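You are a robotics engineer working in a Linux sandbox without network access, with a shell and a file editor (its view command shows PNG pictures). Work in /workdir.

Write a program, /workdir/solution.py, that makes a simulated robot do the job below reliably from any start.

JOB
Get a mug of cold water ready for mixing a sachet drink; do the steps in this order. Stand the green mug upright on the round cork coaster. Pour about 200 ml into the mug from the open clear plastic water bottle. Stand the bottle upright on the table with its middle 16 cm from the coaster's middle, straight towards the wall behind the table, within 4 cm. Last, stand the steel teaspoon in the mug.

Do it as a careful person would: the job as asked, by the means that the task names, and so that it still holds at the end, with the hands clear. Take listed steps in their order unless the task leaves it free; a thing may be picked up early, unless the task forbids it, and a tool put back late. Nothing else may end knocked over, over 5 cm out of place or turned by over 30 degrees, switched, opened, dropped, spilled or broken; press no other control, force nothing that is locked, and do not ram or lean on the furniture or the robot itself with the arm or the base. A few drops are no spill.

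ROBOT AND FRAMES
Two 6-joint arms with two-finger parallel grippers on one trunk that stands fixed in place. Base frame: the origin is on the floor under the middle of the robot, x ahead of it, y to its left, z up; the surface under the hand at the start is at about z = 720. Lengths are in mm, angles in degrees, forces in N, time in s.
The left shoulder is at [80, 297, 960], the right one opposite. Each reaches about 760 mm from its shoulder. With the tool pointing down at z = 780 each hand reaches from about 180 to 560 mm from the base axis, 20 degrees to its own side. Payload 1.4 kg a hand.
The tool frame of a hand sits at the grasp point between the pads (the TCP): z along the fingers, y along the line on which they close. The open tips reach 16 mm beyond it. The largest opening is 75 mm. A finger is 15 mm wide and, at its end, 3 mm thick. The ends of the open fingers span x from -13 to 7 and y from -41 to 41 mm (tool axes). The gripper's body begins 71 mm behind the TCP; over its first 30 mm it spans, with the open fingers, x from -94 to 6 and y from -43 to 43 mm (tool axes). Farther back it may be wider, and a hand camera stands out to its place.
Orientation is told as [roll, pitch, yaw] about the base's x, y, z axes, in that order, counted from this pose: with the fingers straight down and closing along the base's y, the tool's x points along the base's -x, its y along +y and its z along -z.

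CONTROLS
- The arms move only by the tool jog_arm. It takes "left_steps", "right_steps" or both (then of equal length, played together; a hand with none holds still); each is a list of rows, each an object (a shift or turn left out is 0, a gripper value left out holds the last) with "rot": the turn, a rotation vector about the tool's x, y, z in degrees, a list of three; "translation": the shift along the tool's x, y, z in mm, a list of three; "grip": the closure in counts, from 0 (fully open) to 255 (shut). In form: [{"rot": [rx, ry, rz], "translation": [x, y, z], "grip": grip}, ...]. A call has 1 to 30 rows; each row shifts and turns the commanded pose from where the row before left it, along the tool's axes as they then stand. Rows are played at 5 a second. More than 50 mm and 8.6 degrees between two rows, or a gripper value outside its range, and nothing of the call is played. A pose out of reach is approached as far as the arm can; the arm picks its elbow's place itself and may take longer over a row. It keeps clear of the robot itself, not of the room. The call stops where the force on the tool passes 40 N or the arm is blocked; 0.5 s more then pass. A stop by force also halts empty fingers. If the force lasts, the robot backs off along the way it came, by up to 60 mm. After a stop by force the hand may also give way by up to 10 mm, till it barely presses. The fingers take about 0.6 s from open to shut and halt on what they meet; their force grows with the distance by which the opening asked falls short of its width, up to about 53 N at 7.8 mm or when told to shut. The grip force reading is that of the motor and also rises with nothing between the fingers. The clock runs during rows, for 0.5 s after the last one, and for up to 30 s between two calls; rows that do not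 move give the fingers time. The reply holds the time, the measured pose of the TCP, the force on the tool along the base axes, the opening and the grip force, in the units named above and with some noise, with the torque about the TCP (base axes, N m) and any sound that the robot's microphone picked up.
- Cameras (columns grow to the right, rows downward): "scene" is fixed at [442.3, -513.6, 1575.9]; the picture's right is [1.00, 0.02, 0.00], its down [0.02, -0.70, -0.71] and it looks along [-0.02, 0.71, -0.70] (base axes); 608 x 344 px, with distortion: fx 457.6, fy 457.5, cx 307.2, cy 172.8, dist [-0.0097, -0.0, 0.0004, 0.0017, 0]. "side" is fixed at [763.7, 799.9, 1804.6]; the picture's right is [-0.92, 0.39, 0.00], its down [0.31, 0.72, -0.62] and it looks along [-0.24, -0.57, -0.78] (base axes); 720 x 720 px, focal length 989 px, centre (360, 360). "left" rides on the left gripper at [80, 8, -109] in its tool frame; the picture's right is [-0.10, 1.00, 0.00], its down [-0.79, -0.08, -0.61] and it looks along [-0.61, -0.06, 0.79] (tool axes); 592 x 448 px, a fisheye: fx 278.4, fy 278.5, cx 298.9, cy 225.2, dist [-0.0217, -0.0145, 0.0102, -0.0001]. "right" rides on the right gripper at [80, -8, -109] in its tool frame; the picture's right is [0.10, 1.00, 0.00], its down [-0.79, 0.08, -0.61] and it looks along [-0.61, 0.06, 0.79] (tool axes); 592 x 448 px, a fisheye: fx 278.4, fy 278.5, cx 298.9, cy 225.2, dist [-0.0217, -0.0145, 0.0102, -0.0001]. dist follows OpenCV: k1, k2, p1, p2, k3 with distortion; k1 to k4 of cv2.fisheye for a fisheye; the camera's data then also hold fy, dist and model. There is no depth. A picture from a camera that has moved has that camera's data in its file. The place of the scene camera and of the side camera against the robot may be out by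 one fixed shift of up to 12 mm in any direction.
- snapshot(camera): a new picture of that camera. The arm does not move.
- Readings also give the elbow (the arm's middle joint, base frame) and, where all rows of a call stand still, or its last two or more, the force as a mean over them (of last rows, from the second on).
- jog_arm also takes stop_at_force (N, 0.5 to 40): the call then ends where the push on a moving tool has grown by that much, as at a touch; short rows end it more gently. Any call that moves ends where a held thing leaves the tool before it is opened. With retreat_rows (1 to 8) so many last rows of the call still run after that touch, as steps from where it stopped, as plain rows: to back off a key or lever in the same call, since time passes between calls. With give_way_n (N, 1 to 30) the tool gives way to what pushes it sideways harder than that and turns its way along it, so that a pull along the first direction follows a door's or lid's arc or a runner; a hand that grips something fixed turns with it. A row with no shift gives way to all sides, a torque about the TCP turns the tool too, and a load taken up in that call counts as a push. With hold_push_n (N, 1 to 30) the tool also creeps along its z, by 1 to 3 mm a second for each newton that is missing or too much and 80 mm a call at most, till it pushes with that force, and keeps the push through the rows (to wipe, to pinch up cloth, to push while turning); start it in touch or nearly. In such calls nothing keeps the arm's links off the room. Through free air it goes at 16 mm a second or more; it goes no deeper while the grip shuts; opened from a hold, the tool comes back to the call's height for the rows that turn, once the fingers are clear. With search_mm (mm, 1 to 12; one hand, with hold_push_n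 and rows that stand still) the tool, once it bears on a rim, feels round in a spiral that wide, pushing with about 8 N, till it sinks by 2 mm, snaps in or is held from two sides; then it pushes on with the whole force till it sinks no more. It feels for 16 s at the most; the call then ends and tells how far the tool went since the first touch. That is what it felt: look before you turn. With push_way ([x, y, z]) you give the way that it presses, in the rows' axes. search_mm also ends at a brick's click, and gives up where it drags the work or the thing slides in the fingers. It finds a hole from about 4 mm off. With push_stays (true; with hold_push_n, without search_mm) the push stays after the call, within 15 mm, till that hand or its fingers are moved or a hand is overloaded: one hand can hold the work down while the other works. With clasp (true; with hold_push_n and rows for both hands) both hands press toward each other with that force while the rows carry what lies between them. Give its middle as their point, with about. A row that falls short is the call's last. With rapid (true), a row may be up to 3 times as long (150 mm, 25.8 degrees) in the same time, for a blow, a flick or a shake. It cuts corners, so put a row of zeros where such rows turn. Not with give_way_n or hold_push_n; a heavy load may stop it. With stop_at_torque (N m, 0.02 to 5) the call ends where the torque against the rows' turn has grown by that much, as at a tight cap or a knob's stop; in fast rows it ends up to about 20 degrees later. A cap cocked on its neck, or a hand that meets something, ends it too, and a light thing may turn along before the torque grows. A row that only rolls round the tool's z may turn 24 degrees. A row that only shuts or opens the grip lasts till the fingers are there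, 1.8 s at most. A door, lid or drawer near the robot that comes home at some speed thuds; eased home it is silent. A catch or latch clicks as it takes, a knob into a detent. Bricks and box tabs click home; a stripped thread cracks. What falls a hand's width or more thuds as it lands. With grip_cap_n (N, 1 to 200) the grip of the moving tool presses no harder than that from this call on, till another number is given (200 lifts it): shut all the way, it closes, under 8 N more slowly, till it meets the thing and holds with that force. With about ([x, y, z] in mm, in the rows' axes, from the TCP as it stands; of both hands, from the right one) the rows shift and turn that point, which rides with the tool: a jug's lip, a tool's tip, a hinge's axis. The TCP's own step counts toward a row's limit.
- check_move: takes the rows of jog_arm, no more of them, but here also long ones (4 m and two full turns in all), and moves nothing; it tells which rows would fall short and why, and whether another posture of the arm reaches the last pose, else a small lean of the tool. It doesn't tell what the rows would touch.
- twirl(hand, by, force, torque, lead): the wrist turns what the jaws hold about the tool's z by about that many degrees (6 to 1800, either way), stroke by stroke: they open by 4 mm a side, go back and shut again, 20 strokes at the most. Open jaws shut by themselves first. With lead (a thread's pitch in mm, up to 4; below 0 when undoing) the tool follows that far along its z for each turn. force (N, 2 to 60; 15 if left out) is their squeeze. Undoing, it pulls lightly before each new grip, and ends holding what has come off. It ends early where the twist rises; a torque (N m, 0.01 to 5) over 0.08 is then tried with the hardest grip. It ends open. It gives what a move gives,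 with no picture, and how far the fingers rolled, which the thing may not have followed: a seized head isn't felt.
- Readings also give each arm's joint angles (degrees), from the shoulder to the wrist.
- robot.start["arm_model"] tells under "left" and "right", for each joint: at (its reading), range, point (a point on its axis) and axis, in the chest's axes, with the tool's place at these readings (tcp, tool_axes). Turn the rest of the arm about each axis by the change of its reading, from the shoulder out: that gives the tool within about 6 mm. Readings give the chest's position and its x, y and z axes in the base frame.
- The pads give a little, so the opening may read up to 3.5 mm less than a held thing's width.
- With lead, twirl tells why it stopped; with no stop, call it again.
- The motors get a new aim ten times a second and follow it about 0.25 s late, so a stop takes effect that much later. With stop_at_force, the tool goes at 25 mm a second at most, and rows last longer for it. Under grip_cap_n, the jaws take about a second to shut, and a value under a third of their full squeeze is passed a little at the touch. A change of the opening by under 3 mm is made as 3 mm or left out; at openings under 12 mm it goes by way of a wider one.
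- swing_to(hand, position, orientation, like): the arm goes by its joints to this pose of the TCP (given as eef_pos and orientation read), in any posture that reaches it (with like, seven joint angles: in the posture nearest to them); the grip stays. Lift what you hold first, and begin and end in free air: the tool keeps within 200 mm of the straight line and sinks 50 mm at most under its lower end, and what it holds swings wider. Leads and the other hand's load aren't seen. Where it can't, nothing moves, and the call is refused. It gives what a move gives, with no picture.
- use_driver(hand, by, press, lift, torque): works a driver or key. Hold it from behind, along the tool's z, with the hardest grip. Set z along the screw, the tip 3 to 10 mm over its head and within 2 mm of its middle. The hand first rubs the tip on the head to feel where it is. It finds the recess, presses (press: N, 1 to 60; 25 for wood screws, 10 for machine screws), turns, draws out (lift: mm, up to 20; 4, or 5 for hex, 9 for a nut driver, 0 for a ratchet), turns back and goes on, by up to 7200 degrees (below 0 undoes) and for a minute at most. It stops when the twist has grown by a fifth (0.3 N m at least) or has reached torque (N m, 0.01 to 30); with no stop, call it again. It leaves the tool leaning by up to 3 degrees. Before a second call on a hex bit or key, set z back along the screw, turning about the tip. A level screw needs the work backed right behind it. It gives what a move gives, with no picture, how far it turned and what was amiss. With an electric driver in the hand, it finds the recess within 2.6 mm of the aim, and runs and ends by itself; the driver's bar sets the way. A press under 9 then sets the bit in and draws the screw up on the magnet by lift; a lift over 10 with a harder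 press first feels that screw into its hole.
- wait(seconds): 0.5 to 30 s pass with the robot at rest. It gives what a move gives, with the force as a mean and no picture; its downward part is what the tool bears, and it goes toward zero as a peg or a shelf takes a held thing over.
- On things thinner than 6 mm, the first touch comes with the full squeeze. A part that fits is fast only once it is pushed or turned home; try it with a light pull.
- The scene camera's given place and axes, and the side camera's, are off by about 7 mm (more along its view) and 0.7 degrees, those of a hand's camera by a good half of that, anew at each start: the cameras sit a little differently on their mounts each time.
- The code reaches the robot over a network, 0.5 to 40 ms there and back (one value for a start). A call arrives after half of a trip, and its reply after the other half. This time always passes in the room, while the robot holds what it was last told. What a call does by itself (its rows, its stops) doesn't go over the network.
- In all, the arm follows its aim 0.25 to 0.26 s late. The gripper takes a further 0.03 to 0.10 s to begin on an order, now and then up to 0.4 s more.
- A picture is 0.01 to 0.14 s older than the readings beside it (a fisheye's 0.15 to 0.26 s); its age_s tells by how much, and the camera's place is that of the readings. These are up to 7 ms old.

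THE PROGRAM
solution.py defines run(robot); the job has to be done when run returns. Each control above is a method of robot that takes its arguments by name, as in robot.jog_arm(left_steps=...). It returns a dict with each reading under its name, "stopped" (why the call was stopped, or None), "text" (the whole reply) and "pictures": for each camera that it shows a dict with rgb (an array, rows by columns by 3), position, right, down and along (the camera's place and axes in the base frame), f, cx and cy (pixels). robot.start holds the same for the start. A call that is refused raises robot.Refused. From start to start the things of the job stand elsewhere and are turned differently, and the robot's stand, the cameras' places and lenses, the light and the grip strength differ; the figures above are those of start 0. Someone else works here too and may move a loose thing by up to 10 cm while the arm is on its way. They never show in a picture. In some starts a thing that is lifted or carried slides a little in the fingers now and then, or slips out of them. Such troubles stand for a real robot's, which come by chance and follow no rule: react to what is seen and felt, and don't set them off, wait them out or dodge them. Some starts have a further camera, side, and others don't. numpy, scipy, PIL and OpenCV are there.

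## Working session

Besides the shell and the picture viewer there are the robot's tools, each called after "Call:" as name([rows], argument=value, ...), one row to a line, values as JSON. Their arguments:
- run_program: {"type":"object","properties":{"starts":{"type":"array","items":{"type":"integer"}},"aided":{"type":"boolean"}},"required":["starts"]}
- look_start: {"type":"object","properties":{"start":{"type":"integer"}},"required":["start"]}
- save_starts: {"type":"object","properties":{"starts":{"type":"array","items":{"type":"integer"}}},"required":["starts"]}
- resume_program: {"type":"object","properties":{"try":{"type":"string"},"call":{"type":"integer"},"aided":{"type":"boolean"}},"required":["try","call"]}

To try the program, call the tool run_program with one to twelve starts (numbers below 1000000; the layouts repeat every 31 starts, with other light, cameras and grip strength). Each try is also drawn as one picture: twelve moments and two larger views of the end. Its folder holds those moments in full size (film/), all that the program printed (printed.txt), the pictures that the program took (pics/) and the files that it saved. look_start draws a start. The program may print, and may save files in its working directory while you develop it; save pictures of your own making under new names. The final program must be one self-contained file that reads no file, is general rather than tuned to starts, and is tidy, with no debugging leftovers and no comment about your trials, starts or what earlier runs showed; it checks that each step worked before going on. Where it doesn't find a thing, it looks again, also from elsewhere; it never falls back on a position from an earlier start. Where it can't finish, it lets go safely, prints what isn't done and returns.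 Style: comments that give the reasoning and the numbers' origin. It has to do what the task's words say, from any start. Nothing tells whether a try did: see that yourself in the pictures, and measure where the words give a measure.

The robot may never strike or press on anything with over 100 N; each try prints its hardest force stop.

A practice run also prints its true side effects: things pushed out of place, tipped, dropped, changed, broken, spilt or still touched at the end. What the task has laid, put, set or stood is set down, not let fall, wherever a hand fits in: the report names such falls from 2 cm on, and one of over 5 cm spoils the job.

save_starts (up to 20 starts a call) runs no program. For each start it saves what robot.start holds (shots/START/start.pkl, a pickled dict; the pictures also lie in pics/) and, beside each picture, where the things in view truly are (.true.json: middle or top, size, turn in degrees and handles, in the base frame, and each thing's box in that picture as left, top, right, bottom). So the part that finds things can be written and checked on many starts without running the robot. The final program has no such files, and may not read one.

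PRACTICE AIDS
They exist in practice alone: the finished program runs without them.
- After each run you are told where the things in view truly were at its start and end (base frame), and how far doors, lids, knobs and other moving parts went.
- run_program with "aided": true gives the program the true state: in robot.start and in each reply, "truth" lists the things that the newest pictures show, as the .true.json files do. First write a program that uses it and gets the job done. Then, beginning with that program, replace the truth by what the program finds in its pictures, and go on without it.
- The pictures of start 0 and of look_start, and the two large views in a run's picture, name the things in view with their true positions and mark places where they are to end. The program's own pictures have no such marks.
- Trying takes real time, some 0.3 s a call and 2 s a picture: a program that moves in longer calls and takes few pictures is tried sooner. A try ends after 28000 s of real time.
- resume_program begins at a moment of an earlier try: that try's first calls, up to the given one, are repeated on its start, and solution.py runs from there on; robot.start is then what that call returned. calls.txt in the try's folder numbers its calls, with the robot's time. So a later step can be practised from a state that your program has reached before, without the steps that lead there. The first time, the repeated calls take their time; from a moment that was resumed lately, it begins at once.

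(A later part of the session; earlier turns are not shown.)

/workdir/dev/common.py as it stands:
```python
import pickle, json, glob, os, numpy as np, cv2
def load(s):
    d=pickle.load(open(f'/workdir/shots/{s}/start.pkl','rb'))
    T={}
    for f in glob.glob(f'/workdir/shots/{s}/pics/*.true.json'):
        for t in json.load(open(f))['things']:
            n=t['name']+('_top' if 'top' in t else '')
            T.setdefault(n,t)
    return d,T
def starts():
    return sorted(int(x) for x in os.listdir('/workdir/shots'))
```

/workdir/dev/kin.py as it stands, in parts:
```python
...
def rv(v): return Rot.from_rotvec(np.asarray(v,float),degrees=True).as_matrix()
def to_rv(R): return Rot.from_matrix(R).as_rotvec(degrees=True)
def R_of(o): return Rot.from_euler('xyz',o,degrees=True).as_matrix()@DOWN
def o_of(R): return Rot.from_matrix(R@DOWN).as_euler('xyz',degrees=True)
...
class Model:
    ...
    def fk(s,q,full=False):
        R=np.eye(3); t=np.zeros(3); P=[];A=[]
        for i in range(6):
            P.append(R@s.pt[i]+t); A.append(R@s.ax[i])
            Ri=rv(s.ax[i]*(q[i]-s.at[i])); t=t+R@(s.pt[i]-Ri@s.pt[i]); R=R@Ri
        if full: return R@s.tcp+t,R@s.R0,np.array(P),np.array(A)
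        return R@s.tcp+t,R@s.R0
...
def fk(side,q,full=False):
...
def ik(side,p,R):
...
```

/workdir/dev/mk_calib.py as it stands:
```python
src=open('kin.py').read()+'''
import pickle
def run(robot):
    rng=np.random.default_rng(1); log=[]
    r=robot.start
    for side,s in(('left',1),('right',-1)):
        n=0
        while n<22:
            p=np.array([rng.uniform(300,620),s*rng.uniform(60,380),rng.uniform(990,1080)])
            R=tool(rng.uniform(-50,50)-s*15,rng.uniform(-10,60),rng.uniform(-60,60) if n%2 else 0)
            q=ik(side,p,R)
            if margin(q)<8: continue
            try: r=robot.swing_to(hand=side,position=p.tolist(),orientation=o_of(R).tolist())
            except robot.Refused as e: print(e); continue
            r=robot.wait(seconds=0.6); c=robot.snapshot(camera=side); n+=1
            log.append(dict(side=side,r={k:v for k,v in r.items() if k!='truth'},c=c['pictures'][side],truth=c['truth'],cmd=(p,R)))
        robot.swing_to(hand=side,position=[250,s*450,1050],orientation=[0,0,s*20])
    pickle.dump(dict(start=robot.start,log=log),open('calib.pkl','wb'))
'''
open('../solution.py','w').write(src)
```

Call:
run_program(starts=[1,3,10], aided=true)

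```text
start 1: the program crashed; ended at 53 s after 67 calls; force stops 0; side effects: none; picture: runs/004_start1/film.png
truly, at the start (base frame, mm): mug middle [544.0, 112.0, 767.0], turned -131.0 degrees; coaster top [386.0, 32.0, 726.0], turned -90.0 degrees; water bottle middle [377.0, -98.0, 826.0], turned -169.0 degrees; pale worktable top top [628.0, -290.0, 720.0], turned -90.0 degrees; teaspoon middle [434.0, 298.0, 727.0], turned -13.0 degrees; lid middle [550.0, -200.0, 726.0], turned -90.0 degrees; coaster middle [386.0, 32.0, 723.0], turned -90.0 degrees; kettle base middle [730.0, -430.0, 732.0], turned -90.0 degrees; drink sachet middle [604.0, -599.0, 725.0], turned 82.0 degrees; tear strip middle [645.0, -605.0, 725.0], turned 82.0 degrees; kettle lid middle [830.0, -248.0, 926.0], turned to -0.0 degrees (shut 0.0, open 78.0); kettle switch middle [830.0, -354.0, 937.0], turned to 0.0 degrees (shut 0.0, open 14.0); electric kettle middle [830.0, -283.0, 829.0], turned -90.0 degrees
truly, at the end (base frame, mm): mug middle [544.0, 112.0, 767.0], turned -131.0 degrees; coaster top [386.0, 32.0, 726.0], turned -90.0 degrees; water bottle middle [377.0, -98.0, 826.0], turned -169.0 degrees; pale worktable top top [628.0, -290.0, 720.0], turned -90.0 degrees; teaspoon middle [434.0, 298.0, 727.0], turned -13.0 degrees; lid middle [550.0, -200.0, 726.0], turned -90.0 degrees; drink sachet middle [747.0, 304.0, 725.0], turned -87.0 degrees; coaster middle [386.0, 32.0, 723.0], turned -90.0 degrees; tear strip middle [788.0, 306.0, 725.0], turned -87.0 degrees; cup middle [751.0, 189.0, 755.0], turned 115.0 degrees; kettle base middle [730.0, -430.0, 732.0], turned -90.0 degrees; drink sachet middle [604.0, -599.0, 725.0], turned 82.0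 degrees; saucer middle [757.0, 177.0, 729.0], turned -90.0 degrees; tear strip middle [645.0, -605.0, 725.0], turned 82.0 degrees; kettle lid middle [830.0, -248.0, 926.0], turned to -0.0 degrees (shut 0.0, open 78.0); kettle switch middle [830.0, -354.0, 937.0], turned to 0.0 degrees (shut 0.0, open 14.0)
truly, parts that move: kettle lid turns from 0 (shut) to 78 (open) degrees: -0 at the start, -0 to -0 on the way, -0 at the end; kettle switch turns from 0 (shut) to 14 (open) degrees: 0 at the start, 0 to 0 on the way, 0 at the end
Traceback (most recent call last):
  File "solution.py", line 77, in run
    robot.swing_to(hand=side,position=[250,s*450,1050],orientation=[0,0,s*20])
    ~~~~~~~~~~~~~~^^^^^^^^^^^^^^^^^^^^^^^^^^^^^^^^^^^^^^^^^^^^^^^^^^^^^^^^^^^^
Refused: it found no way there; nothing moved

start 3: the program crashed; ended at 51 s after 67 calls; force stops 0; side effects: none; picture: runs/004_start3/film.png
truly, at the start (base frame, mm): mug middle [651.0, -27.0, 767.0], turned -110.0 degrees; coaster top [470.0, 67.0, 726.0], turned -90.0 degrees; water bottle middle [489.0, -123.0, 826.0], turned 77.0 degrees; pale worktable top top [627.0, -290.0, 720.0], turned -90.0 degrees; teaspoon middle [559.0, 275.0, 727.0], turned -40.0 degrees; coaster middle [470.0, 67.0, 723.0], turned -90.0 degrees
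truly, at the end (base frame, mm): mug middle [651.0, -27.0, 767.0], turned -110.0 degrees; coaster top [470.0, 67.0, 726.0], turned -90.0 degrees; water bottle middle [489.0, -123.0, 826.0], turned 77.0 degrees; pale worktable top top [627.0, -290.0, 720.0], turned -90.0 degrees; teaspoon middle [559.0, 275.0, 727.0], turned -40.0 degrees; drink sachet middle [747.0, 304.0, 725.0], turned -87.0 degrees; tear strip middle [788.0, 306.0, 725.0], turned -87.0 degrees; cup middle [751.0, 189.0, 755.0], turned 115.0 degrees; saucer middle [757.0, 177.0, 729.0], turned -90.0 degrees
Traceback (most recent call last):
  File "solution.py", line 77, in run
    robot.swing_to(hand=side,position=[250,s*450,1050],orientation=[0,0,s*20])
    ~~~~~~~~~~~~~~^^^^^^^^^^^^^^^^^^^^^^^^^^^^^^^^^^^^^^^^^^^^^^^^^^^^^^^^^^^^
Refused: it found no way there; nothing moved

start 10: the program crashed; ended at 51 s after 67 calls; force stops 0; side effects: none; picture: runs/004_start10/film.png
truly, at the start (base frame, mm): mug middle [572.0, -55.0, 767.0], turned 178.0 degrees; coaster top [410.0, -3.0, 726.0], turned -90.0 degrees; water bottle middle [394.0, -115.0, 826.0], turned 150.0 degrees; pale worktable top top [627.0, -290.0, 720.0], turned -90.0 degrees; teaspoon middle [367.0, 163.0, 727.0], turned -163.0 degrees; coaster middle [410.0, -3.0, 723.0], turned -90.0 degrees; lid middle [550.0, -200.0, 726.0], turned -90.0 degrees
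truly, at the end (base frame, mm): mug middle [572.0, -55.0, 767.0], turned 178.0 degrees; coaster top [410.0, -3.0, 726.0], turned -90.0 degrees; water bottle middle [394.0, -115.0, 826.0], turned 150.0 degrees; teaspoon middle [367.0, 163.0, 727.0], turned -163.0 degrees; coaster middle [410.0, -3.0, 723.0], turned -90.0 degrees; drink sachet middle [747.0, 304.0, 725.0], turned -87.0 degrees; tear strip middle [788.0, 306.0, 725.0], turned -87.0 degrees; cup middle [751.0, 189.0, 755.0], turned 115.0 degrees; lid middle [550.0, -200.0, 726.0], turned -90.0 degrees; saucer middle [757.0, 177.0, 729.0], turned -90.0 degrees
Traceback (most recent call last):
  File "solution.py", line 77, in run
    robot.swing_to(hand=side,position=[250,s*450,1050],orientation=[0,0,s*20])
    ~~~~~~~~~~~~~~^^^^^^^^^^^^^^^^^^^^^^^^^^^^^^^^^^^^^^^^^^^^^^^^^^^^^^^^^^^^
Refused: it found no way there; nothing moved
```

```bash
cd /workdir/dev; python3 - <<'E'
s=open('mk_calib.py').read()
s=s.replace("robot.swing_to(hand=side,position=[250,s*450,1050],orientation=[0,0,s*20])","p,R=fk(side,[-30,-20,100,70,90,0]); robot.swing_to(hand=side,position=p.tolist(),orientation=o_of(R).tolist())")
open('mk_calib.py','w').write(s)
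E
python3 mk_calib.py; python3 -c "
from kin import *
print(fk('left',[-30,-20,100,70,90,0]))"
```

```text
(array([ 270.10691964,  421.30528661, 1079.60521607]), array([[-0.75     , -0.5      ,  0.4330127],
       [-0.4330127,  0.8660254,  0.25     ],
       [-0.5      ,  0.       , -0.8660254]]))
```

Call:
run_program(starts=[1,3,10,4], aided=true)

```text
start 1: the program ran to its end; ended at 106 s after 134 calls; force stops 0; side effects: none; picture: runs/005_start1/film.png
truly, at the start (base frame, mm): mug middle [544.0, 112.0, 767.0], turned -131.0 degrees; coaster top [386.0, 32.0, 726.0], turned -90.0 degrees; water bottle middle [377.0, -98.0, 826.0], turned -169.0 degrees; pale worktable top top [628.0, -290.0, 720.0], turned -90.0 degrees; teaspoon middle [434.0, 298.0, 727.0], turned -13.0 degrees; lid middle [550.0, -200.0, 726.0], turned -90.0 degrees; coaster middle [386.0, 32.0, 723.0], turned -90.0 degrees; kettle base middle [730.0, -430.0, 732.0], turned -90.0 degrees; drink sachet middle [604.0, -599.0, 725.0], turned 82.0 degrees; tear strip middle [645.0, -605.0, 725.0], turned 82.0 degrees; kettle lid middle [830.0, -248.0, 926.0], turned to -0.0 degrees (shut 0.0, open 78.0); kettle switch middle [830.0, -354.0, 937.0], turned to 0.0 degrees (shut 0.0, open 14.0); electric kettle middle [830.0, -283.0, 829.0], turned -90.0 degrees
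truly, at the end (base frame, mm): mug middle [544.0, 112.0, 767.0], turned -131.0 degrees; coaster top [386.0, 32.0, 726.0], turned -90.0 degrees; water bottle middle [377.0, -98.0, 826.0], turned -169.0 degrees; pale worktable top top [628.0, -290.0, 720.0], turned -90.0 degrees; teaspoon middle [434.0, 298.0, 727.0], turned -13.0 degrees
truly, parts that move: kettle lid turns from 0 (shut) to 78 (open) degrees: -0 at the start, -0 to -0 on the way, -0 at the end; kettle switch turns from 0 (shut) to 14 (open) degrees: 0 at the start, 0 to 0 on the way, 0 at the end

start 3: the program ran to its end; ended at 103 s after 134 calls; force stops 0; side effects: none; picture: runs/005_start3/film.png
truly, at the start (base frame, mm): mug middle [651.0, -27.0, 767.0], turned -110.0 degrees; coaster top [470.0, 67.0, 726.0], turned -90.0 degrees; water bottle middle [489.0, -123.0, 826.0], turned 77.0 degrees; pale worktable top top [627.0, -290.0, 720.0], turned -90.0 degrees; teaspoon middle [559.0, 275.0, 727.0], turned -40.0 degrees; coaster middle [470.0, 67.0, 723.0], turned -90.0 degrees
truly, at the end (base frame, mm): mug middle [651.0, -27.0, 767.0], turned -110.0 degrees; coaster top [470.0, 67.0, 726.0], turned -90.0 degrees; water bottle middle [489.0, -123.0, 826.0], turned 77.0 degrees; pale worktable top top [627.0, -290.0, 720.0], turned -90.0 degrees; teaspoon middle [559.0, 275.0, 727.0], turned -40.0 degrees
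truly, parts that move: kettle switch turns from 0 (shut) to 14 (open) degrees: 0 at the start, 0 to 0 on the way, 0 at the end; kettle lid turns from 0 (shut) to 78 (open) degrees: -0 at the start, -0 to -0 on the way, -0 at the end

start 10: the program ran to its end; ended at 103 s after 134 calls; force stops 0; side effects: none; picture: runs/005_start10/film.png
truly, at the start (base frame, mm): mug middle [572.0, -55.0, 767.0], turned 178.0 degrees; coaster top [410.0, -3.0, 726.0], turned -90.0 degrees; water bottle middle [394.0, -115.0, 826.0], turned 150.0 degrees; pale worktable top top [627.0, -290.0, 720.0], turned -90.0 degrees; teaspoon middle [367.0, 163.0, 727.0], turned -163.0 degrees; coaster middle [410.0, -3.0, 723.0], turned -90.0 degrees; lid middle [550.0, -200.0, 726.0], turned -90.0 degrees
truly, at the end (base frame, mm): mug middle [572.0, -55.0, 767.0], turned 178.0 degrees; coaster top [410.0, -3.0, 726.0], turned -90.0 degrees; water bottle middle [394.0, -115.0, 826.0], turned 150.0 degrees; pale worktable top top [627.0, -290.0, 720.0], turned -90.0 degrees; teaspoon middle [367.0, 163.0, 727.0], turned -163.0 degrees
truly, parts that move: kettle lid turns from 0 (shut) to 78 (open) degrees: -0 at the start, -0 to -0 on the way, -0 at the end; kettle switch turns from 0 (shut) to 14 (open) degrees: 0 at the start, 0 to 0 on the way, 0 at the end

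start 4: the program ran to its end; ended at 102 s after 134 calls; force stops 0; side effects: none; picture: runs/005_start4/film.png
truly, at the start (base frame, mm): mug middle [654.0, -228.0, 767.0], turned -11.0 degrees; coaster top [499.0, -59.0, 726.0], turned -90.0 degrees; water bottle middle [495.0, -281.0, 826.0], turned 43.0 degrees; pale worktable top top [627.0, -290.0, 720.0], turned -90.0 degrees; teaspoon middle [352.0, 78.0, 727.0], turned 48.0 degrees; lid middle [550.0, -200.0, 726.0], turned -90.0 degrees; coaster middle [499.0, -59.0, 723.0], turned -90.0 degrees
truly, at the end (base frame, mm): mug middle [654.0, -228.0, 767.0], turned -11.0 degrees; coaster top [499.0, -59.0, 726.0], turned -90.0 degrees; water bottle middle [495.0, -281.0, 826.0], turned 43.0 degrees; pale worktable top top [627.0, -290.0, 720.0], turned -90.0 degrees; teaspoon middle [352.0, 78.0, 727.0], turned 48.0 degrees
truly, parts that move: kettle switch turns from 0 (shut) to 14 (open) degrees: 0 at the start, 0 to 0 on the way, 0 at the end; kettle lid turns from 0 (shut) to 78 (open) degrees: -0 at the start, -0 to -0 on the way, -0 at the end
```

```bash
cd /workdir/dev; python3 -c "
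from common import *; from kin import *
D=pickle.load(open('../runs/005_start1/calib.pkl','rb'))
ims=[]
for e in D['log'][2:44:7]:
    im=e['c']['rgb'][:,:,::-1].copy()
    for t in e['truth']:
        if 'box' in t: b=t['box']; cv2.rectangle(im,b[:2],b[2:],(255,0,255),1)
    ims.append(im)
cv2.imwrite('o.png',np.vstack([np.hstack(ims[:3]),np.hstack(ims[3:6])]))
for e in D['log'][:6]:
    r=e['r']; s=e['side']; print((r[s+'_eef_pos']-e['cmd'][0]).round(1), (np.array(r[s+'_joint angles'])[J]-ik(s,*e['cmd'])).round(2), r[s+'_mean force'], r[s+'_moment'])
print([(t['name'],t.get('size')) for t in D['log'][2]['truth']])
"
```

```text
[-0.7  0.8  3.4] [-0.23 -0.79  0.53 -0.34 -0.3  -0.  ] [-3.91, -0.29, -1.5] [0.01, -0.02, -0.02]
[ 0.9 -0.4 -5.5] [ 0.02  0.59  0.23 -0.14  0.13  0.27] [-1.86, 0.57, -2.86] [0.0, -0.03, 0.06]
[ 1.6  1.3 -3.7] [-0.09  1.03 -0.77  0.48  0.11 -0.36] [3.53, 1.12, 1.84] [0.0, 0.0, -0.02]
[ 1.2  1.2 -2.4] [-0.1   0.44 -0.14 -0.01  0.35  0.22] [2.47, 0.13, 0.86] [0.03, 0.04, 0.05]
[-0.6 -1.4  2. ] [ 0.17 -0.74  0.83 -0.64 -0.11 -0.24] [-5.57, -0.45, -3.92] [0.0, -0.02, -0.01]
[ 0.6  0.8 -0.5] [-0.18  0.39 -0.31  0.28  0.19  0.32] [3.63, -0.95, 2.72] [0.07, 0.1, 0.09]
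[('mug', [116.0, 78.0, 95.0]), ('coaster', [80.0, 80.0]), ('water bottle', [64.0, 64.0, 213.0]), ('pale worktable top', [1450.0, 735.0]), ('teaspoon', [140.0, 29.0, 14.0]), ('lid', [32.0, 32.0, 13.0]), ('coaster', [100.0, 100.0, 6.0]), ('kettle base', [187.0, 187.0, 25.0]), ('drink sachet', [65.0, 10.0, 70.0]), ('tear strip', [65.0, 9.0, 12.0]), ('kettle lid', None), ('kettle switch', None), ('electric kettle', [235.0, 166.0, 217.0])]
```

View /workdir/dev/o.png

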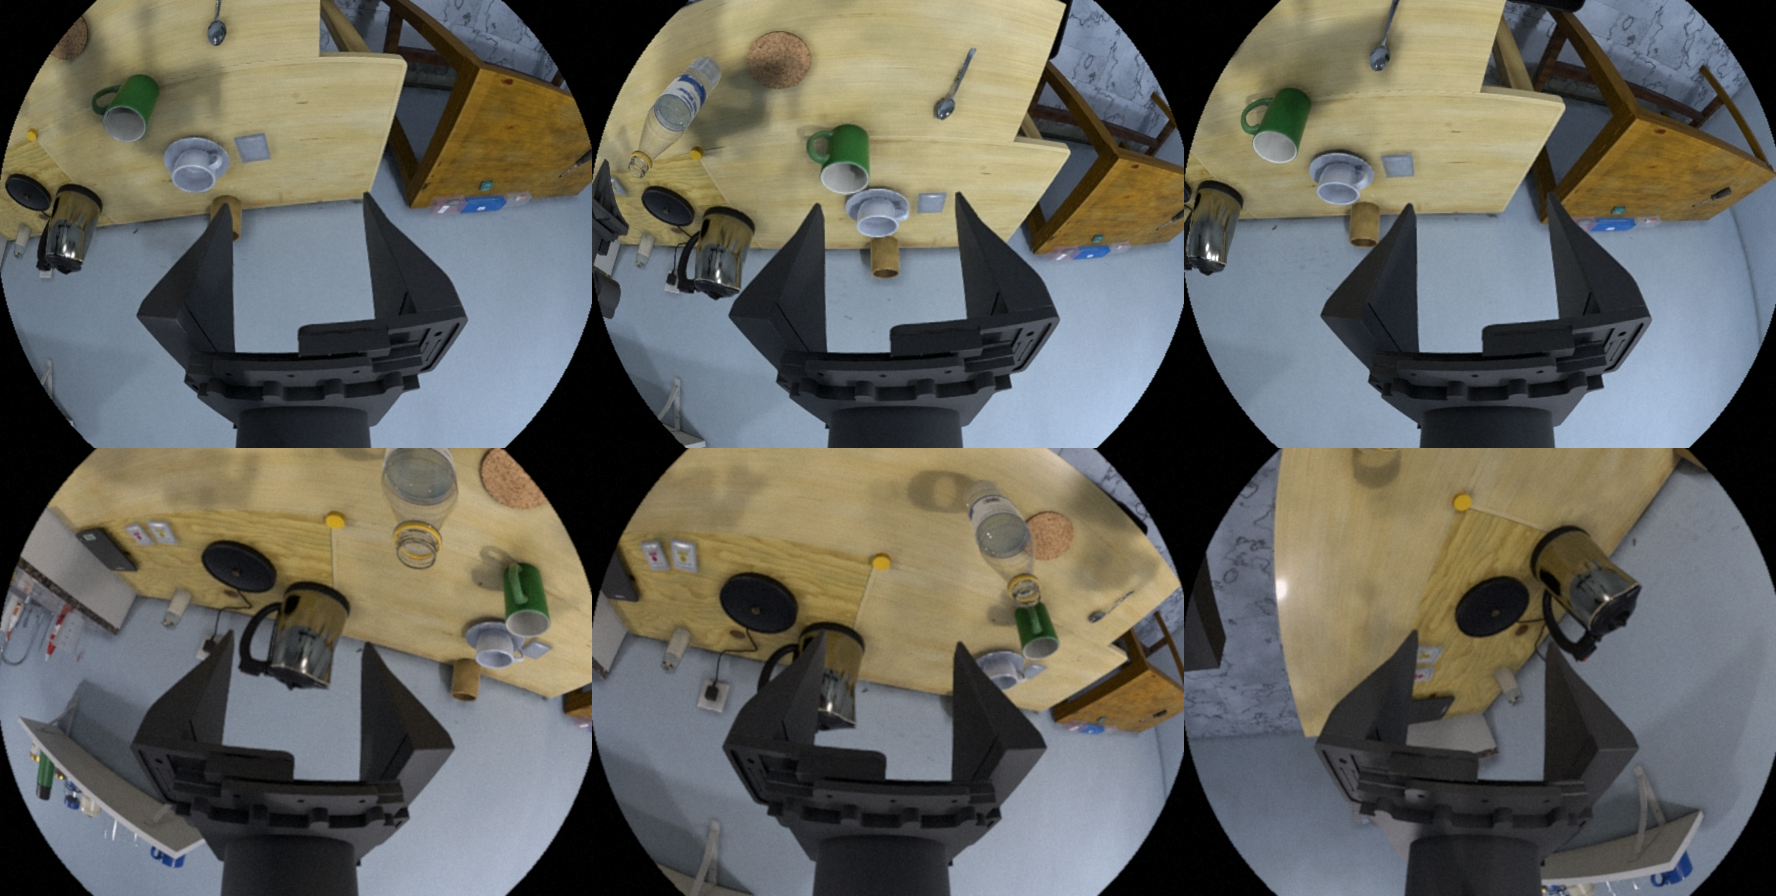

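```bash
cd /workdir/dev; cat >> kin.py <<'E'
def rays(c,uv):
    "unit rays in camera axes (right, down, along)"
    uv=np.asarray(uv,float); x=(uv[...,0]-c['cx'])/c['f']; y=(uv[...,1]-c['cy'])/c.get('fy',c['f']); d=c.get('dist')
    if c.get('model')=='fisheye':
        r=np.hypot(x,y)+1e-12; t=r.copy()
        for _ in range(8): t2=t*t; t=r/(1+t2*(d[0]+t2*(d[1]+t2*(d[2]+t2*d[3]))))
        return np.stack([x/r*np.sin(t),y/r*np.sin(t),np.cos(t)],-1)
    if d is not None:
        u,v=x,y
        for _ in range(4):
            r2=u*u+v*v; k=1+r2*(d[0]+r2*(d[1]+r2*d[4]))
            u,v=(x-2*d[2]*u*v-d[3]*(r2+2*u*u))/k,(y-d[2]*(r2+2*v*v)-2*d[3]*u*v)/k
        x,y=u,v
    v=np.stack([x,y,np.ones_like(x)],-1); return v/np.linalg.norm(v,axis=-1,keepdims=True)
def camR(c): return Rot.from_matrix(np.c_[c['right'],c['down'],c['along']]).as_matrix()
E
cat > ba.py <<'E'
from common import *; from kin import *
import sys, time
from scipy.optimize import least_squares
import scipy.sparse as sp
def feats(c):
    g=cv2.cvtColor(c['rgb'],cv2.COLOR_RGB2GRAY)
    m=np.zeros(g.shape,np.uint8); cv2.circle(m,(299,225),285,255,-1)
    cv2.fillPoly(m,[np.array([[222,178],[245,190],[250,330],[285,315],[355,315],[348,178],[380,178],[480,300],[480,335],[390,448],[210,448],[120,335],[120,300]])],0)
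    k,d=cv2.SIFT_create(contrastThreshold=0.008,enable_precise_upscale=True).detectAndCompute(g,m)
    d=np.sqrt(d/d.sum(1,keepdims=True)); uv=np.array([p.pt for p in k])
    return uv,d,rays(c,uv)
def run(s):
    D=pickle.load(open(f'../runs/005_start{s}/calib.pkl','rb')); L=D['log']; T=load(s)[1]
    C=[e['c'] for e in L]; F=[feats(c) for c in C]; n=len(C)
    R0=np.array([camR(c) for c in C]); P0=np.array([c['position'] for c in C])
    M=[]
    for i in range(n):
        for j in range(i):
            S=F[i][1]@F[j][1].T; a=S.argmax(1); b=S.argmax(0); top=np.sort(S,1)[:,-2:]
            ok=(b[a]==np.arange(len(a)))&(np.sqrt(2-2*top[:,1].clip(0,1))<0.75*np.sqrt(2-2*top[:,0].clip(0,1)))
            ii=np.where(ok)[0]
            if len(ii)<15: continue
            u=F[i][2][ii]; v=F[j][2][a[ii]]
            E,inl=cv2.findEssentialMat(u[:,:2]/u[:,2:],v[:,:2]/v[:,2:],np.eye(3),cv2.USAC_ACCURATE,0.999,1.2/278)
            if inl is None or inl.sum()<14: continue
            k=inl.ravel()>0
            M.append((np.full(k.sum(),i),np.full(k.sum(),j),u[k],v[k]))
    I,Jj,U,V=[np.concatenate(x) for x in zip(*M)]
    print('feat',np.mean([len(f[0]) for f in F]),'pairs',len(M),'matches',len(I))
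    # anchors: yellow lid and coaster centroid
    A=[]
    lid=np.array(T['pale worktable top_top']['top'])+[-77.5,90,6.5]; co=np.array(T['coaster_top']['top'])-[0,0,3]
    def poses(x):
        x=x.reshape(n,6); return Rot.from_rotvec(x[:,:3],degrees=True).as_matrix()@R0,P0+x[:,3:]
    def res(x):
        R,P=poses(x); u=np.einsum('kij,kj->ki',R[I],U); v=np.einsum('kij,kj->ki',R[Jj],V); b=P[I]-P[Jj]
        e=(np.cross(u,v)*b).sum(1)/np.sqrt((np.cross(u,b)**2).sum(1)+(np.cross(v,b)**2).sum(1))*278
        return np.r_[e*2,(x.reshape(n,6)/[30,30,30,100,100,100]).ravel()]
    Sp=sp.lil_matrix((len(I)+6*n,6*n),dtype=int)
    for k in range(6): Sp[np.arange(len(I)),I*6+k]=1; Sp[np.arange(len(I)),Jj*6+k]=1
    Sp[len(I)+np.arange(6*n),np.arange(6*n)]=1
    from scipy.optimize._numdiff import approx_derivative, group_columns
    g=group_columns(Sp); x=np.zeros(6*n)
    for sc in [30,30,15,8,4,2,2,1,1,1,1,1,1,1,1]:
        r=res(x); Jm=approx_derivative(res,x,sparsity=(Sp,g),abs_step=1e-4,method='2-point'); w=1/(1+(r/sc)**2); w[len(I):]=1
        if sc>3: w[len(I):]=100
        x-=np.linalg.solve((Jm.T@sp.diags(w)@Jm).toarray(),Jm.T@(w*r))
    r=res(x)[:len(I)]/2; print('median px',np.median(abs(r)),'inl',(abs(r)<1).mean())
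    cnt=np.bincount(I[abs(r)<1],minlength=n)+np.bincount(Jj[abs(r)<1],minlength=n)
    R,P=poses(x)
    pickle.dump(dict(R=R,P=P,cnt=cnt,I=I[abs(r)<1.5],J=Jj[abs(r)<1.5],U=U[abs(r)<1.5],V=V[abs(r)<1.5]),open(f'ba{s}.pkl','wb'))
    if s==1:
      for i in range(n):
        e=L[i]; print(e['side'][0],np.array(e['r'][e['side']+'_joint angles'])[J].round(0),cnt[i],x.reshape(n,6)[i].round(1))
if __name__=='__main__':
  for s in(1,3,4,10): t=time.time(); run(s); print(time.time()-t)
E
python3 ba.py
```

```text
feat 1395.2727272727273 pairs 402 matches 20864
median px 0.23294764545751206 inl 0.9567676380368099
l [-10.  31.  58.  79.  94.  20.] 673 [  1.6   0.5  -3.3 -10.8  -2.2   1.3]
l [ 21.  27.  55.  78.  85. -56.] 234 [ 3.7 -1.2 -3.   6.5 -2.5  8.6]
l [-11.  18.  64.  71.  88.  -3.] 927 [  2.6   0.5  -2.6 -11.   -0.4  -2.6]
l [ -1.  10.  84.  52.  55. -18.] 641 [ 3.3 -2.2 -1.5 -1.4  1.9 -5.8]
l [ -4.  21.  64.  60. 101.  16.] 996 [  3.2   1.   -2.4 -13.8  -2.6  -2.3]
l [ 30. -17. 112.  54.  77. -35.] 579 [ 4.  -2.5 -2.   9.6  1.4 -1.4]
l [  7.  26.  64.  58. 106.  24.] 981 [  3.6   0.8  -2.5 -10.5   0.5  -0.6]
l [  8.  16.  92.  19.  59. -52.] 184 [ 4.  -2.2 -0.2  3.5  5.2  4.2]
l [ 42.   9.  92.  54. 120.  46.] 721 [ 5.  -0.9 -2.3 -1.1  6.6 -7. ]
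l [24. -2. 96. 66. 99. 34.] 1176 [ 3.6 -0.9 -3.2 -5.5  2.8 -6.6]
l [32. 10. 84. 73. 90. -1.] 626 [ 3.2 -1.6 -3.2  4.8  4.9 -0.1]
l [-10.   7.  87.  43.  93.  14.] 876 [  3.3   0.9  -1.9 -12.9  -2.6  -6.4]
l [ 24. -11. 112.  21.  88.  -1.] 470 [ 5.  -1.9 -0.5  0.3  6.3 -7.3]
l [-21.  -7.  96.  67.  64. -59.] 356 [ 2.6 -0.7 -2.5 -0.8 -1.6 -3.4]
l [ 11. -16. 133.   5.  86.  -3.] 297 [ 4.7 -1.1 -0.6  0.7  5.2 -7.2]
l [ -14.  -19.  124.   41.   48. -102.] 361 [ 3.4 -1.9 -1.1  5.2 -6.8  2.4]
l [-12.  -4. 104.  48.  94.   6.] 853 [  2.6   0.9  -2.4 -10.9  -2.1  -3.8]
l [ 11.   4.  97.  53.  76. -41.] 709 [ 3.5 -1.6 -2.4  5.   2.4  2.9]
l [ 7. 43. 28. 79. 98. 13.] 650 [  3.6   0.3  -2.8 -10.6   1.7  -1.8]
l [-22.   1. 106.  58.  35. -66.] 290 [ 2.6 -2.5 -1.6  5.  -2.5 -6.2]
l [37. -0. 99. 62. 99. 24.] 536 [ 3.9 -1.6 -3.   3.   6.1 -5. ]
l [-13.  27.  65.  38.  83.  46.] 593 [  3.7   0.4  -1.1 -13.4  -4.4 -10.7]
r [ 48.   5.  91.  74. 120.  70.] 1023 [-2.9 -0.  -0.2  5.1 -3.7 -2.3]
r [ 38.   6.  94.  58. 126.  38.] 1344 [-2.3  0.4  0.   1.7 -1.1  0.1]
r [ 34.  32.  58.  76. 104.  45.] 716 [-2.6  0.7 -0.1  3.1 -0.1  5.7]
r [ -3.  -9. 116.  29. 111.  73.] 1090 [ 0.4  1.1  0.3  4.4 12.3 -1.1]
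r [ 24. -21. 114.  56. 127.  46.] 1127 [-1.3  0.6 -0.   2.3  2.8 -4.2]
r [ 38.  -6. 104.  54.  99.  16.] 1653 [-2.6  0.7 -0.2  3.4 -8.1  1.8]
r [  8.  -8. 102.  39.  88.  -2.] 1505 [-0.5  1.6 -0.  -2.8  1.3 -1.8]
r [ 51.   6.  96.  60. 115.  18.] 1596 [-3.2 -0.1 -0.3  4.7 -7.3  2.4]
r [15. -2. 96. 59. 91.  2.] 1738 [-1.3  1.4 -0.1  1.7 -0.2  4.7]
r [ -9.   4.  92.  72.  67. -40.] 1196 [ 0.   1.8 -0.1  5.5  0.6  8.7]
r [ 15.  -4. 100.  61.  84. -12.] 1817 [-1.3  1.5 -0.4  3.5 -3.4  6. ]
r [23. 28. 61. 57. 98. 26.] 927 [-1.6  1.5 -0.3 -0.6 -2.   5.9]
r [  9.  11.  85.  64. 103.  31.] 1268 [-0.8  1.3 -0.2  3.4  6.4  7.2]
r [ 10.   1. 110.  24.  50. -50.] 233 [ -1.2   2.7  -0.3   1.6 -14.6   3.3]
r [  3.  -3. 103.  53.  92.   5.] 1241 [-0.3  1.4 -0.1  2.5  4.6  4.9]
r [ 21.   4.  83.  66. 110.  90.] 720 [-1.3  0.9 -0.2  2.   3.7 -0.7]
r [ 30. -22. 112.  40.  84.  -4.] 1225 [ -2.1   1.4  -0.2   0.9 -11.9  -4.9]
r [ -1. -29. 121.  48.  85.  17.] 1174 [ 0.1  1.4 -0.   2.1  3.  -2.5]
r [ 12.  -3. 100.  53.  72. -27.] 1374 [-1.3  1.7 -0.4  2.  -6.6  4.5]
r [-8. 23. 71. 69. 94. 59.] 822 [ 0.5  1.3 -0.2  7.2 10.5 10.9]
r [  4.  19.  79.  57.  75. -28.] 1005 [-0.7  1.9 -0.3  2.7 -2.7  9.6]
r [  8. -15. 112.  55.  93. -45.] 1401 [-0.6  1.4 -0.4  3.7 -0.6  3.2]
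24.593523502349854
feat 879.9090909090909 pairs 431 matches 24439
median px 0.20893160344824951 inl 0.9664061540979582
18.183445930480957
feat 990.5909090909091 pairs 440 matches 21426
median px 0.19615944381181594 inl 0.9683095304769905
16.848820686340332
feat 1119.4318181818182 pairs 383 matches 16397
median px 0.256995484348564 inl 0.9427334268463743
17.68468451499939
```

```bash
cd /workdir/dev; cat > fitm.py <<'E'
from common import *; from kin import *
from scipy.optimize import least_squares
np.set_printoptions(precision=2,suppress=True,linewidth=200)
def grav(side,q):
    p,R,P,A=fk(side,q,True)
    cs=[(1,1.5,(P[1]+P[2])/2),(2,1.0,(P[2]+P[3])/2),(3,0.45,(P[3]+P[4])/2),(4,0.35,P[4]+R@[0,0,20]),(5,0.6,P[4]+R@[0,0,80])]
    return np.array([sum(np.cross(c-P[j],[0,0,-9.81*m])@A[j] for k,m,c in cs if k>=j)/1000 for j in range(6)])
def data(s):
    D=pickle.load(open(f'../runs/005_start{s}/calib.pkl','rb')); B=pickle.load(open(f'ba{s}.pkl','rb')); out=[]; prev={k:np.array(D['start'][k+'_joint angles'])[J] for k in('left','right')}
    for i,e in enumerate(D['log']):
        side=e['side']; r=e['r']; q=np.array(r[side+'_joint angles'])[J]
        p,R=np.array(r[side+'_eef_pos']),R_of(r[side+'_orientation']); c=e['c']
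        out.append(dict(side=side,q=q,dq=np.sign(q-prev[side]),tc=R.T@(c['position']-p),Rc=R.T@camR(c),R=B['R'][i],P=B['P'][i],n=B['cnt'][i],g=grav(side,q),err=q-ik(side,*e['cmd']))); prev[side]=q
    return out
def model(e,x,extra):
    k=0 if e['side']=='left' else 1
    a=x[7+12*k:19+12*k]; q=e['q']+a[:6]+extra(e,x[31:],k)
    p,R=fk(e['side'],q); return p+R@(e['tc']+a[6:9]),R@rv(a[9:])@e['Rc']
def fit(E,extra,ne,verbose=False):
    def res(x,raw=False):
        o=[];G=rv(x[:3])
        for e in E:
            P,R=model(e,x,extra); Pt=G@(e['P']-[400,0,1000])*(1+x[6]/100)+[400,0,1000]+x[3:6]
            o.append(np.r_[to_rv(G@e['R']@R.T)/0.15,(Pt-P)/1.5])
        o=np.array(o)
        if raw: return o*np.r_[[.15]*3,[1.5]*3]
        return np.r_[o.ravel(),x[7:31]/np.tile([2]*6+[3]*3+[.5]*3,2),x[31:]/3]
    r=least_squares(res,np.zeros(31+ne),loss='soft_l1'); o=res(r.x,True)
    print('  rms',np.sqrt((o**2).mean(0)),'gauge',r.x[:7]); print('     L',r.x[7:19],'R',r.x[19:31]); 
    if ne: print('     extra',r.x[31:])
    return r.x,o
if __name__=='__main__':
  for s in(1,3,4,10):
    E=[e for e in data(s) if e['n']>200]; print(s,len(E))
    fit(E,lambda e,x,k:0,0)
    fit(E,lambda e,x,k:e['g']*x[6*k:6*k+6],12)
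    fit(E,lambda e,x,k:e['dq']*x[6*k:6*k+6],12)
    fit(E,lambda e,x,k:e['g']*x[6*k:6*k+6]+e['dq']*x[12+6*k:18+6*k],24)
E
python3 fitm.py
```

```text
1 43
  rms [0.09 0.18 0.16 0.85 1.06 1.15] gauge [  0.23   2.49  -1.76 -12.83  -1.99  -4.57   2.3 ]
     L [ 1.24  0.82  0.16  1.37  1.82 -4.35  4.98  2.58 -4.64  0.34  0.14 -0.  ] R [ -1.01   0.53   1.49   1.86   0.37   0.89   4.5    0.82 -15.76   0.01   0.27  -0.01]
  rms [0.08 0.14 0.13 0.78 1.05 1.15] gauge [  0.2    2.74  -1.78 -13.26  -2.26  -6.74   2.37]
     L [ 1.25  0.82 -0.56  1.48  1.69 -4.35  5.17  2.66 -3.54  0.28 -0.07 -0.  ] R [ -1.06   0.37   0.2    2.01   0.39   0.88   4.76   0.69 -14.54  -0.05   0.08  -0.  ]
     extra [ 0.    0.03  0.15  0.08  1.47  0.   -0.    0.05  0.25  0.18  1.26  0.  ]
  rms [0.09 0.15 0.12 0.89 0.96 1.13] gauge [  0.27   2.46  -1.76 -12.52  -1.75  -4.58   2.23]
     L [ 1.23  0.86  0.07  1.41  1.81 -4.38  4.86  2.58 -4.41  0.29  0.11 -0.  ] R [ -0.95   0.56   1.41   1.95   0.34   0.93   4.27   0.83 -15.04   0.02   0.16  -0.01]
     extra [-0.04 -0.02  0.04 -0.   -0.09 -0.09 -0.11  0.01 -0.03 -0.08 -0.1  -0.01]
  rms [0.08 0.13 0.1  0.78 0.95 1.14] gauge [  0.26   2.72  -1.75 -12.95  -1.8   -6.48   2.29]
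     L [ 1.22  0.73 -0.62  1.5   1.75 -4.37  5.03  2.63 -3.65  0.3  -0.02 -0.  ] R [ -0.98   0.43   0.07   2.05   0.32   0.93   4.42   0.72 -14.36  -0.03   0.06  -0.  ]
     extra [ 0.    0.04  0.15  0.07  1.34  0.   -0.    0.05  0.27  0.03  1.08  0.   -0.05 -0.04  0.04  0.02  0.01 -0.07 -0.1  -0.02 -0.02 -0.04 -0.04  0.  ]
3 43
  rms [0.11 0.19 0.15 0.65 0.79 1.64] gauge [ 1.49 -2.03  1.28 12.57 23.62  3.03 -0.67]
     L [-2.35  1.03 -0.6   0.3   1.67 -1.88 -0.62  0.03 -4.49  0.06  0.03  0.08] R [ 1.66  0.08  0.35 -7.   -1.62  4.01 -3.57  0.8   2.56  0.1  -0.31  0.07]
  rms [0.09 0.17 0.12 0.62 0.73 1.54] gauge [ 1.39 -1.84  1.24 12.07 22.98  1.59 -0.61]
     L [-2.32  0.82 -2.04  0.55  1.56 -1.84 -0.35  0.07 -3.23  0.08 -0.19  0.07] R [ 1.58 -0.21  0.31 -6.82 -1.55  3.96 -3.46  0.86  3.18  0.02 -0.44  0.07]
     extra [-0.    0.05  0.27  0.04  1.22  0.    0.    0.05  0.01  0.16  1.1   0.  ]
  rms [0.1  0.15 0.11 0.69 0.71 1.63] gauge [ 1.47 -2.08  1.28 12.81 23.54  3.34 -0.75]
     L [-2.33  1.05 -0.69  0.38  1.63 -1.87 -0.78  0.03 -4.21  0.02 -0.02  0.08] R [ 1.69  0.06  0.21 -6.84 -1.6   4.02 -3.69  0.75  3.34  0.11 -0.38  0.08]
     extra [-0.04 -0.    0.01 -0.05 -0.08 -0.04 -0.1   0.08 -0.02 -0.14 -0.07 -0.03]
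  rms [0.09 0.14 0.09 0.58 0.65 1.57] gauge [ 1.43 -1.87  1.27 12.41 23.33  2.34 -0.71]
     L [-2.33  0.76 -2.19  0.69  1.6  -1.84 -0.63  0.06 -3.25  0.08 -0.19  0.07] R [ 1.66 -0.01  0.14 -6.65 -1.59  4.01 -3.75  0.77  3.5   0.06 -0.45  0.08]
     extra [ 0.    0.06  0.26  0.01  1.26  0.    0.    0.03  0.01 -0.01  0.92  0.   -0.06 -0.03  0.04 -0.01  0.01 -0.03 -0.1   0.05 -0.03 -0.13 -0.02 -0.02]
4 43
  rms [0.08 0.13 0.15 0.61 0.59 0.72] gauge [ 0.08  2.05  1.49 -8.95  3.63 -1.04  0.42]
     L [-0.62  0.14 -0.18  3.48  1.07  1.56  0.94  0.37 -1.68 -0.08  0.22 -0.1 ] R [ 0.35  0.2  -0.13  0.75 -1.73 -2.3  -0.11  1.   -3.57  0.06  0.   -0.16]
  rms [0.06 0.08 0.13 0.64 0.56 0.66] gauge [ 0.04  2.24  1.48 -9.47  3.22 -2.71  0.47]
     L [-0.6  -0.03 -0.53  3.45  0.97  1.6   1.14  0.4  -0.6  -0.11  0.02 -0.1 ] R [ 0.28  0.    0.48  0.65 -1.72 -2.34  0.17  0.95 -2.69  0.03 -0.1  -0.16]
     extra [-0.    0.04  0.08  0.3   1.16 -0.   -0.    0.04 -0.11  0.48  0.81  0.  ]
  rms [0.07 0.11 0.09 0.6  0.55 0.72] gauge [ 0.09  2.    1.44 -8.51  3.36 -1.09  0.33]
     L [-0.57  0.21 -0.23  3.5   1.03  1.55  0.53  0.33 -1.31 -0.16  0.12 -0.1 ] R [ 0.33  0.2  -0.15  0.77 -1.72 -2.28 -0.26  1.02 -3.06  0.07 -0.07 -0.16]
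     extra [-0.1  -0.01 -0.03 -0.05 -0.12  0.01 -0.07  0.   -0.04 -0.05 -0.09 -0.05]
  rms [0.05 0.08 0.09 0.6  0.52 0.66] gauge [ 0.07  2.17  1.45 -8.87  3.13 -2.39  0.39]
     L [-0.57  0.04 -0.63  3.46  1.    1.57  0.73  0.3  -0.57 -0.12  0.01 -0.1 ] R [ 0.26  0.03  0.46  0.61 -1.75 -2.33  0.01  0.98 -2.54  0.04 -0.09 -0.16]
     extra [ 0.    0.04  0.08  0.27  0.89 -0.   -0.    0.04 -0.11  0.41  0.4  -0.   -0.1  -0.03 -0.   -0.   -0.06  0.02 -0.07 -0.02 -0.02 -0.02 -0.07 -0.05]
10 43
  rms [0.17 0.4  0.15 1.47 1.14 2.11] gauge [  0.7    0.26  -1.75  -2.51 -13.43   0.68   1.9 ]
     L [ 2.16 -0.35  0.04 -3.04  0.18 -0.78  0.47  3.55 -6.3  -0.09 -0.13 -0.09] R [-3.55  0.14  0.89  2.61 -3.03 -0.97  4.09 -0.74 -4.49 -0.16 -0.02 -0.02]
  rms [0.18 0.38 0.14 1.47 1.14 2.2 ] gauge [  0.67   0.4   -1.72  -2.79 -13.45  -1.08   1.93]
     L [ 2.14 -0.67 -0.62 -2.93  0.09 -0.75  0.63  3.61 -4.91 -0.13 -0.35 -0.09] R [-3.56  0.02  0.19  2.51 -3.01 -1.    4.28 -0.79 -3.89 -0.19 -0.01 -0.02]
     extra [ 0.    0.05  0.15  0.11  1.59  0.   -0.    0.03  0.16  0.11  0.14  0.  ]
  rms [0.16 0.36 0.11 1.42 0.98 2.1 ] gauge [  0.76   0.23  -1.77  -2.01 -13.22  -0.03   1.8 ]
     L [ 2.17 -0.3   0.02 -3.02  0.17 -0.84  0.28  3.57 -5.63 -0.14 -0.2  -0.09] R [-3.52  0.18  1.04  2.45 -3.05 -0.91  3.84 -0.74 -4.02 -0.15 -0.12 -0.02]
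     extra [-0.08 -0.02  0.02 -0.09 -0.11 -0.08 -0.11 -0.01 -0.06 -0.07 -0.11 -0.02]
  rms [0.16 0.33 0.11 1.38 0.97 2.19] gauge [  0.76   0.36  -1.74  -2.21 -13.2   -1.4    1.82]
     L [ 2.17 -0.57 -1.05 -2.74  0.16 -0.81  0.23  3.6  -4.78 -0.14 -0.33 -0.09] R [-3.53  0.08  0.09  2.39 -3.08 -0.94  3.99 -0.81 -3.75 -0.17 -0.07 -0.01]
     extra [-0.    0.04  0.22 -0.24  1.53  0.   -0.    0.03  0.21 -0.04 -0.21  0.   -0.09 -0.02  0.04 -0.07  0.   -0.05 -0.11 -0.02 -0.05 -0.05 -0.11 -0.03]
```

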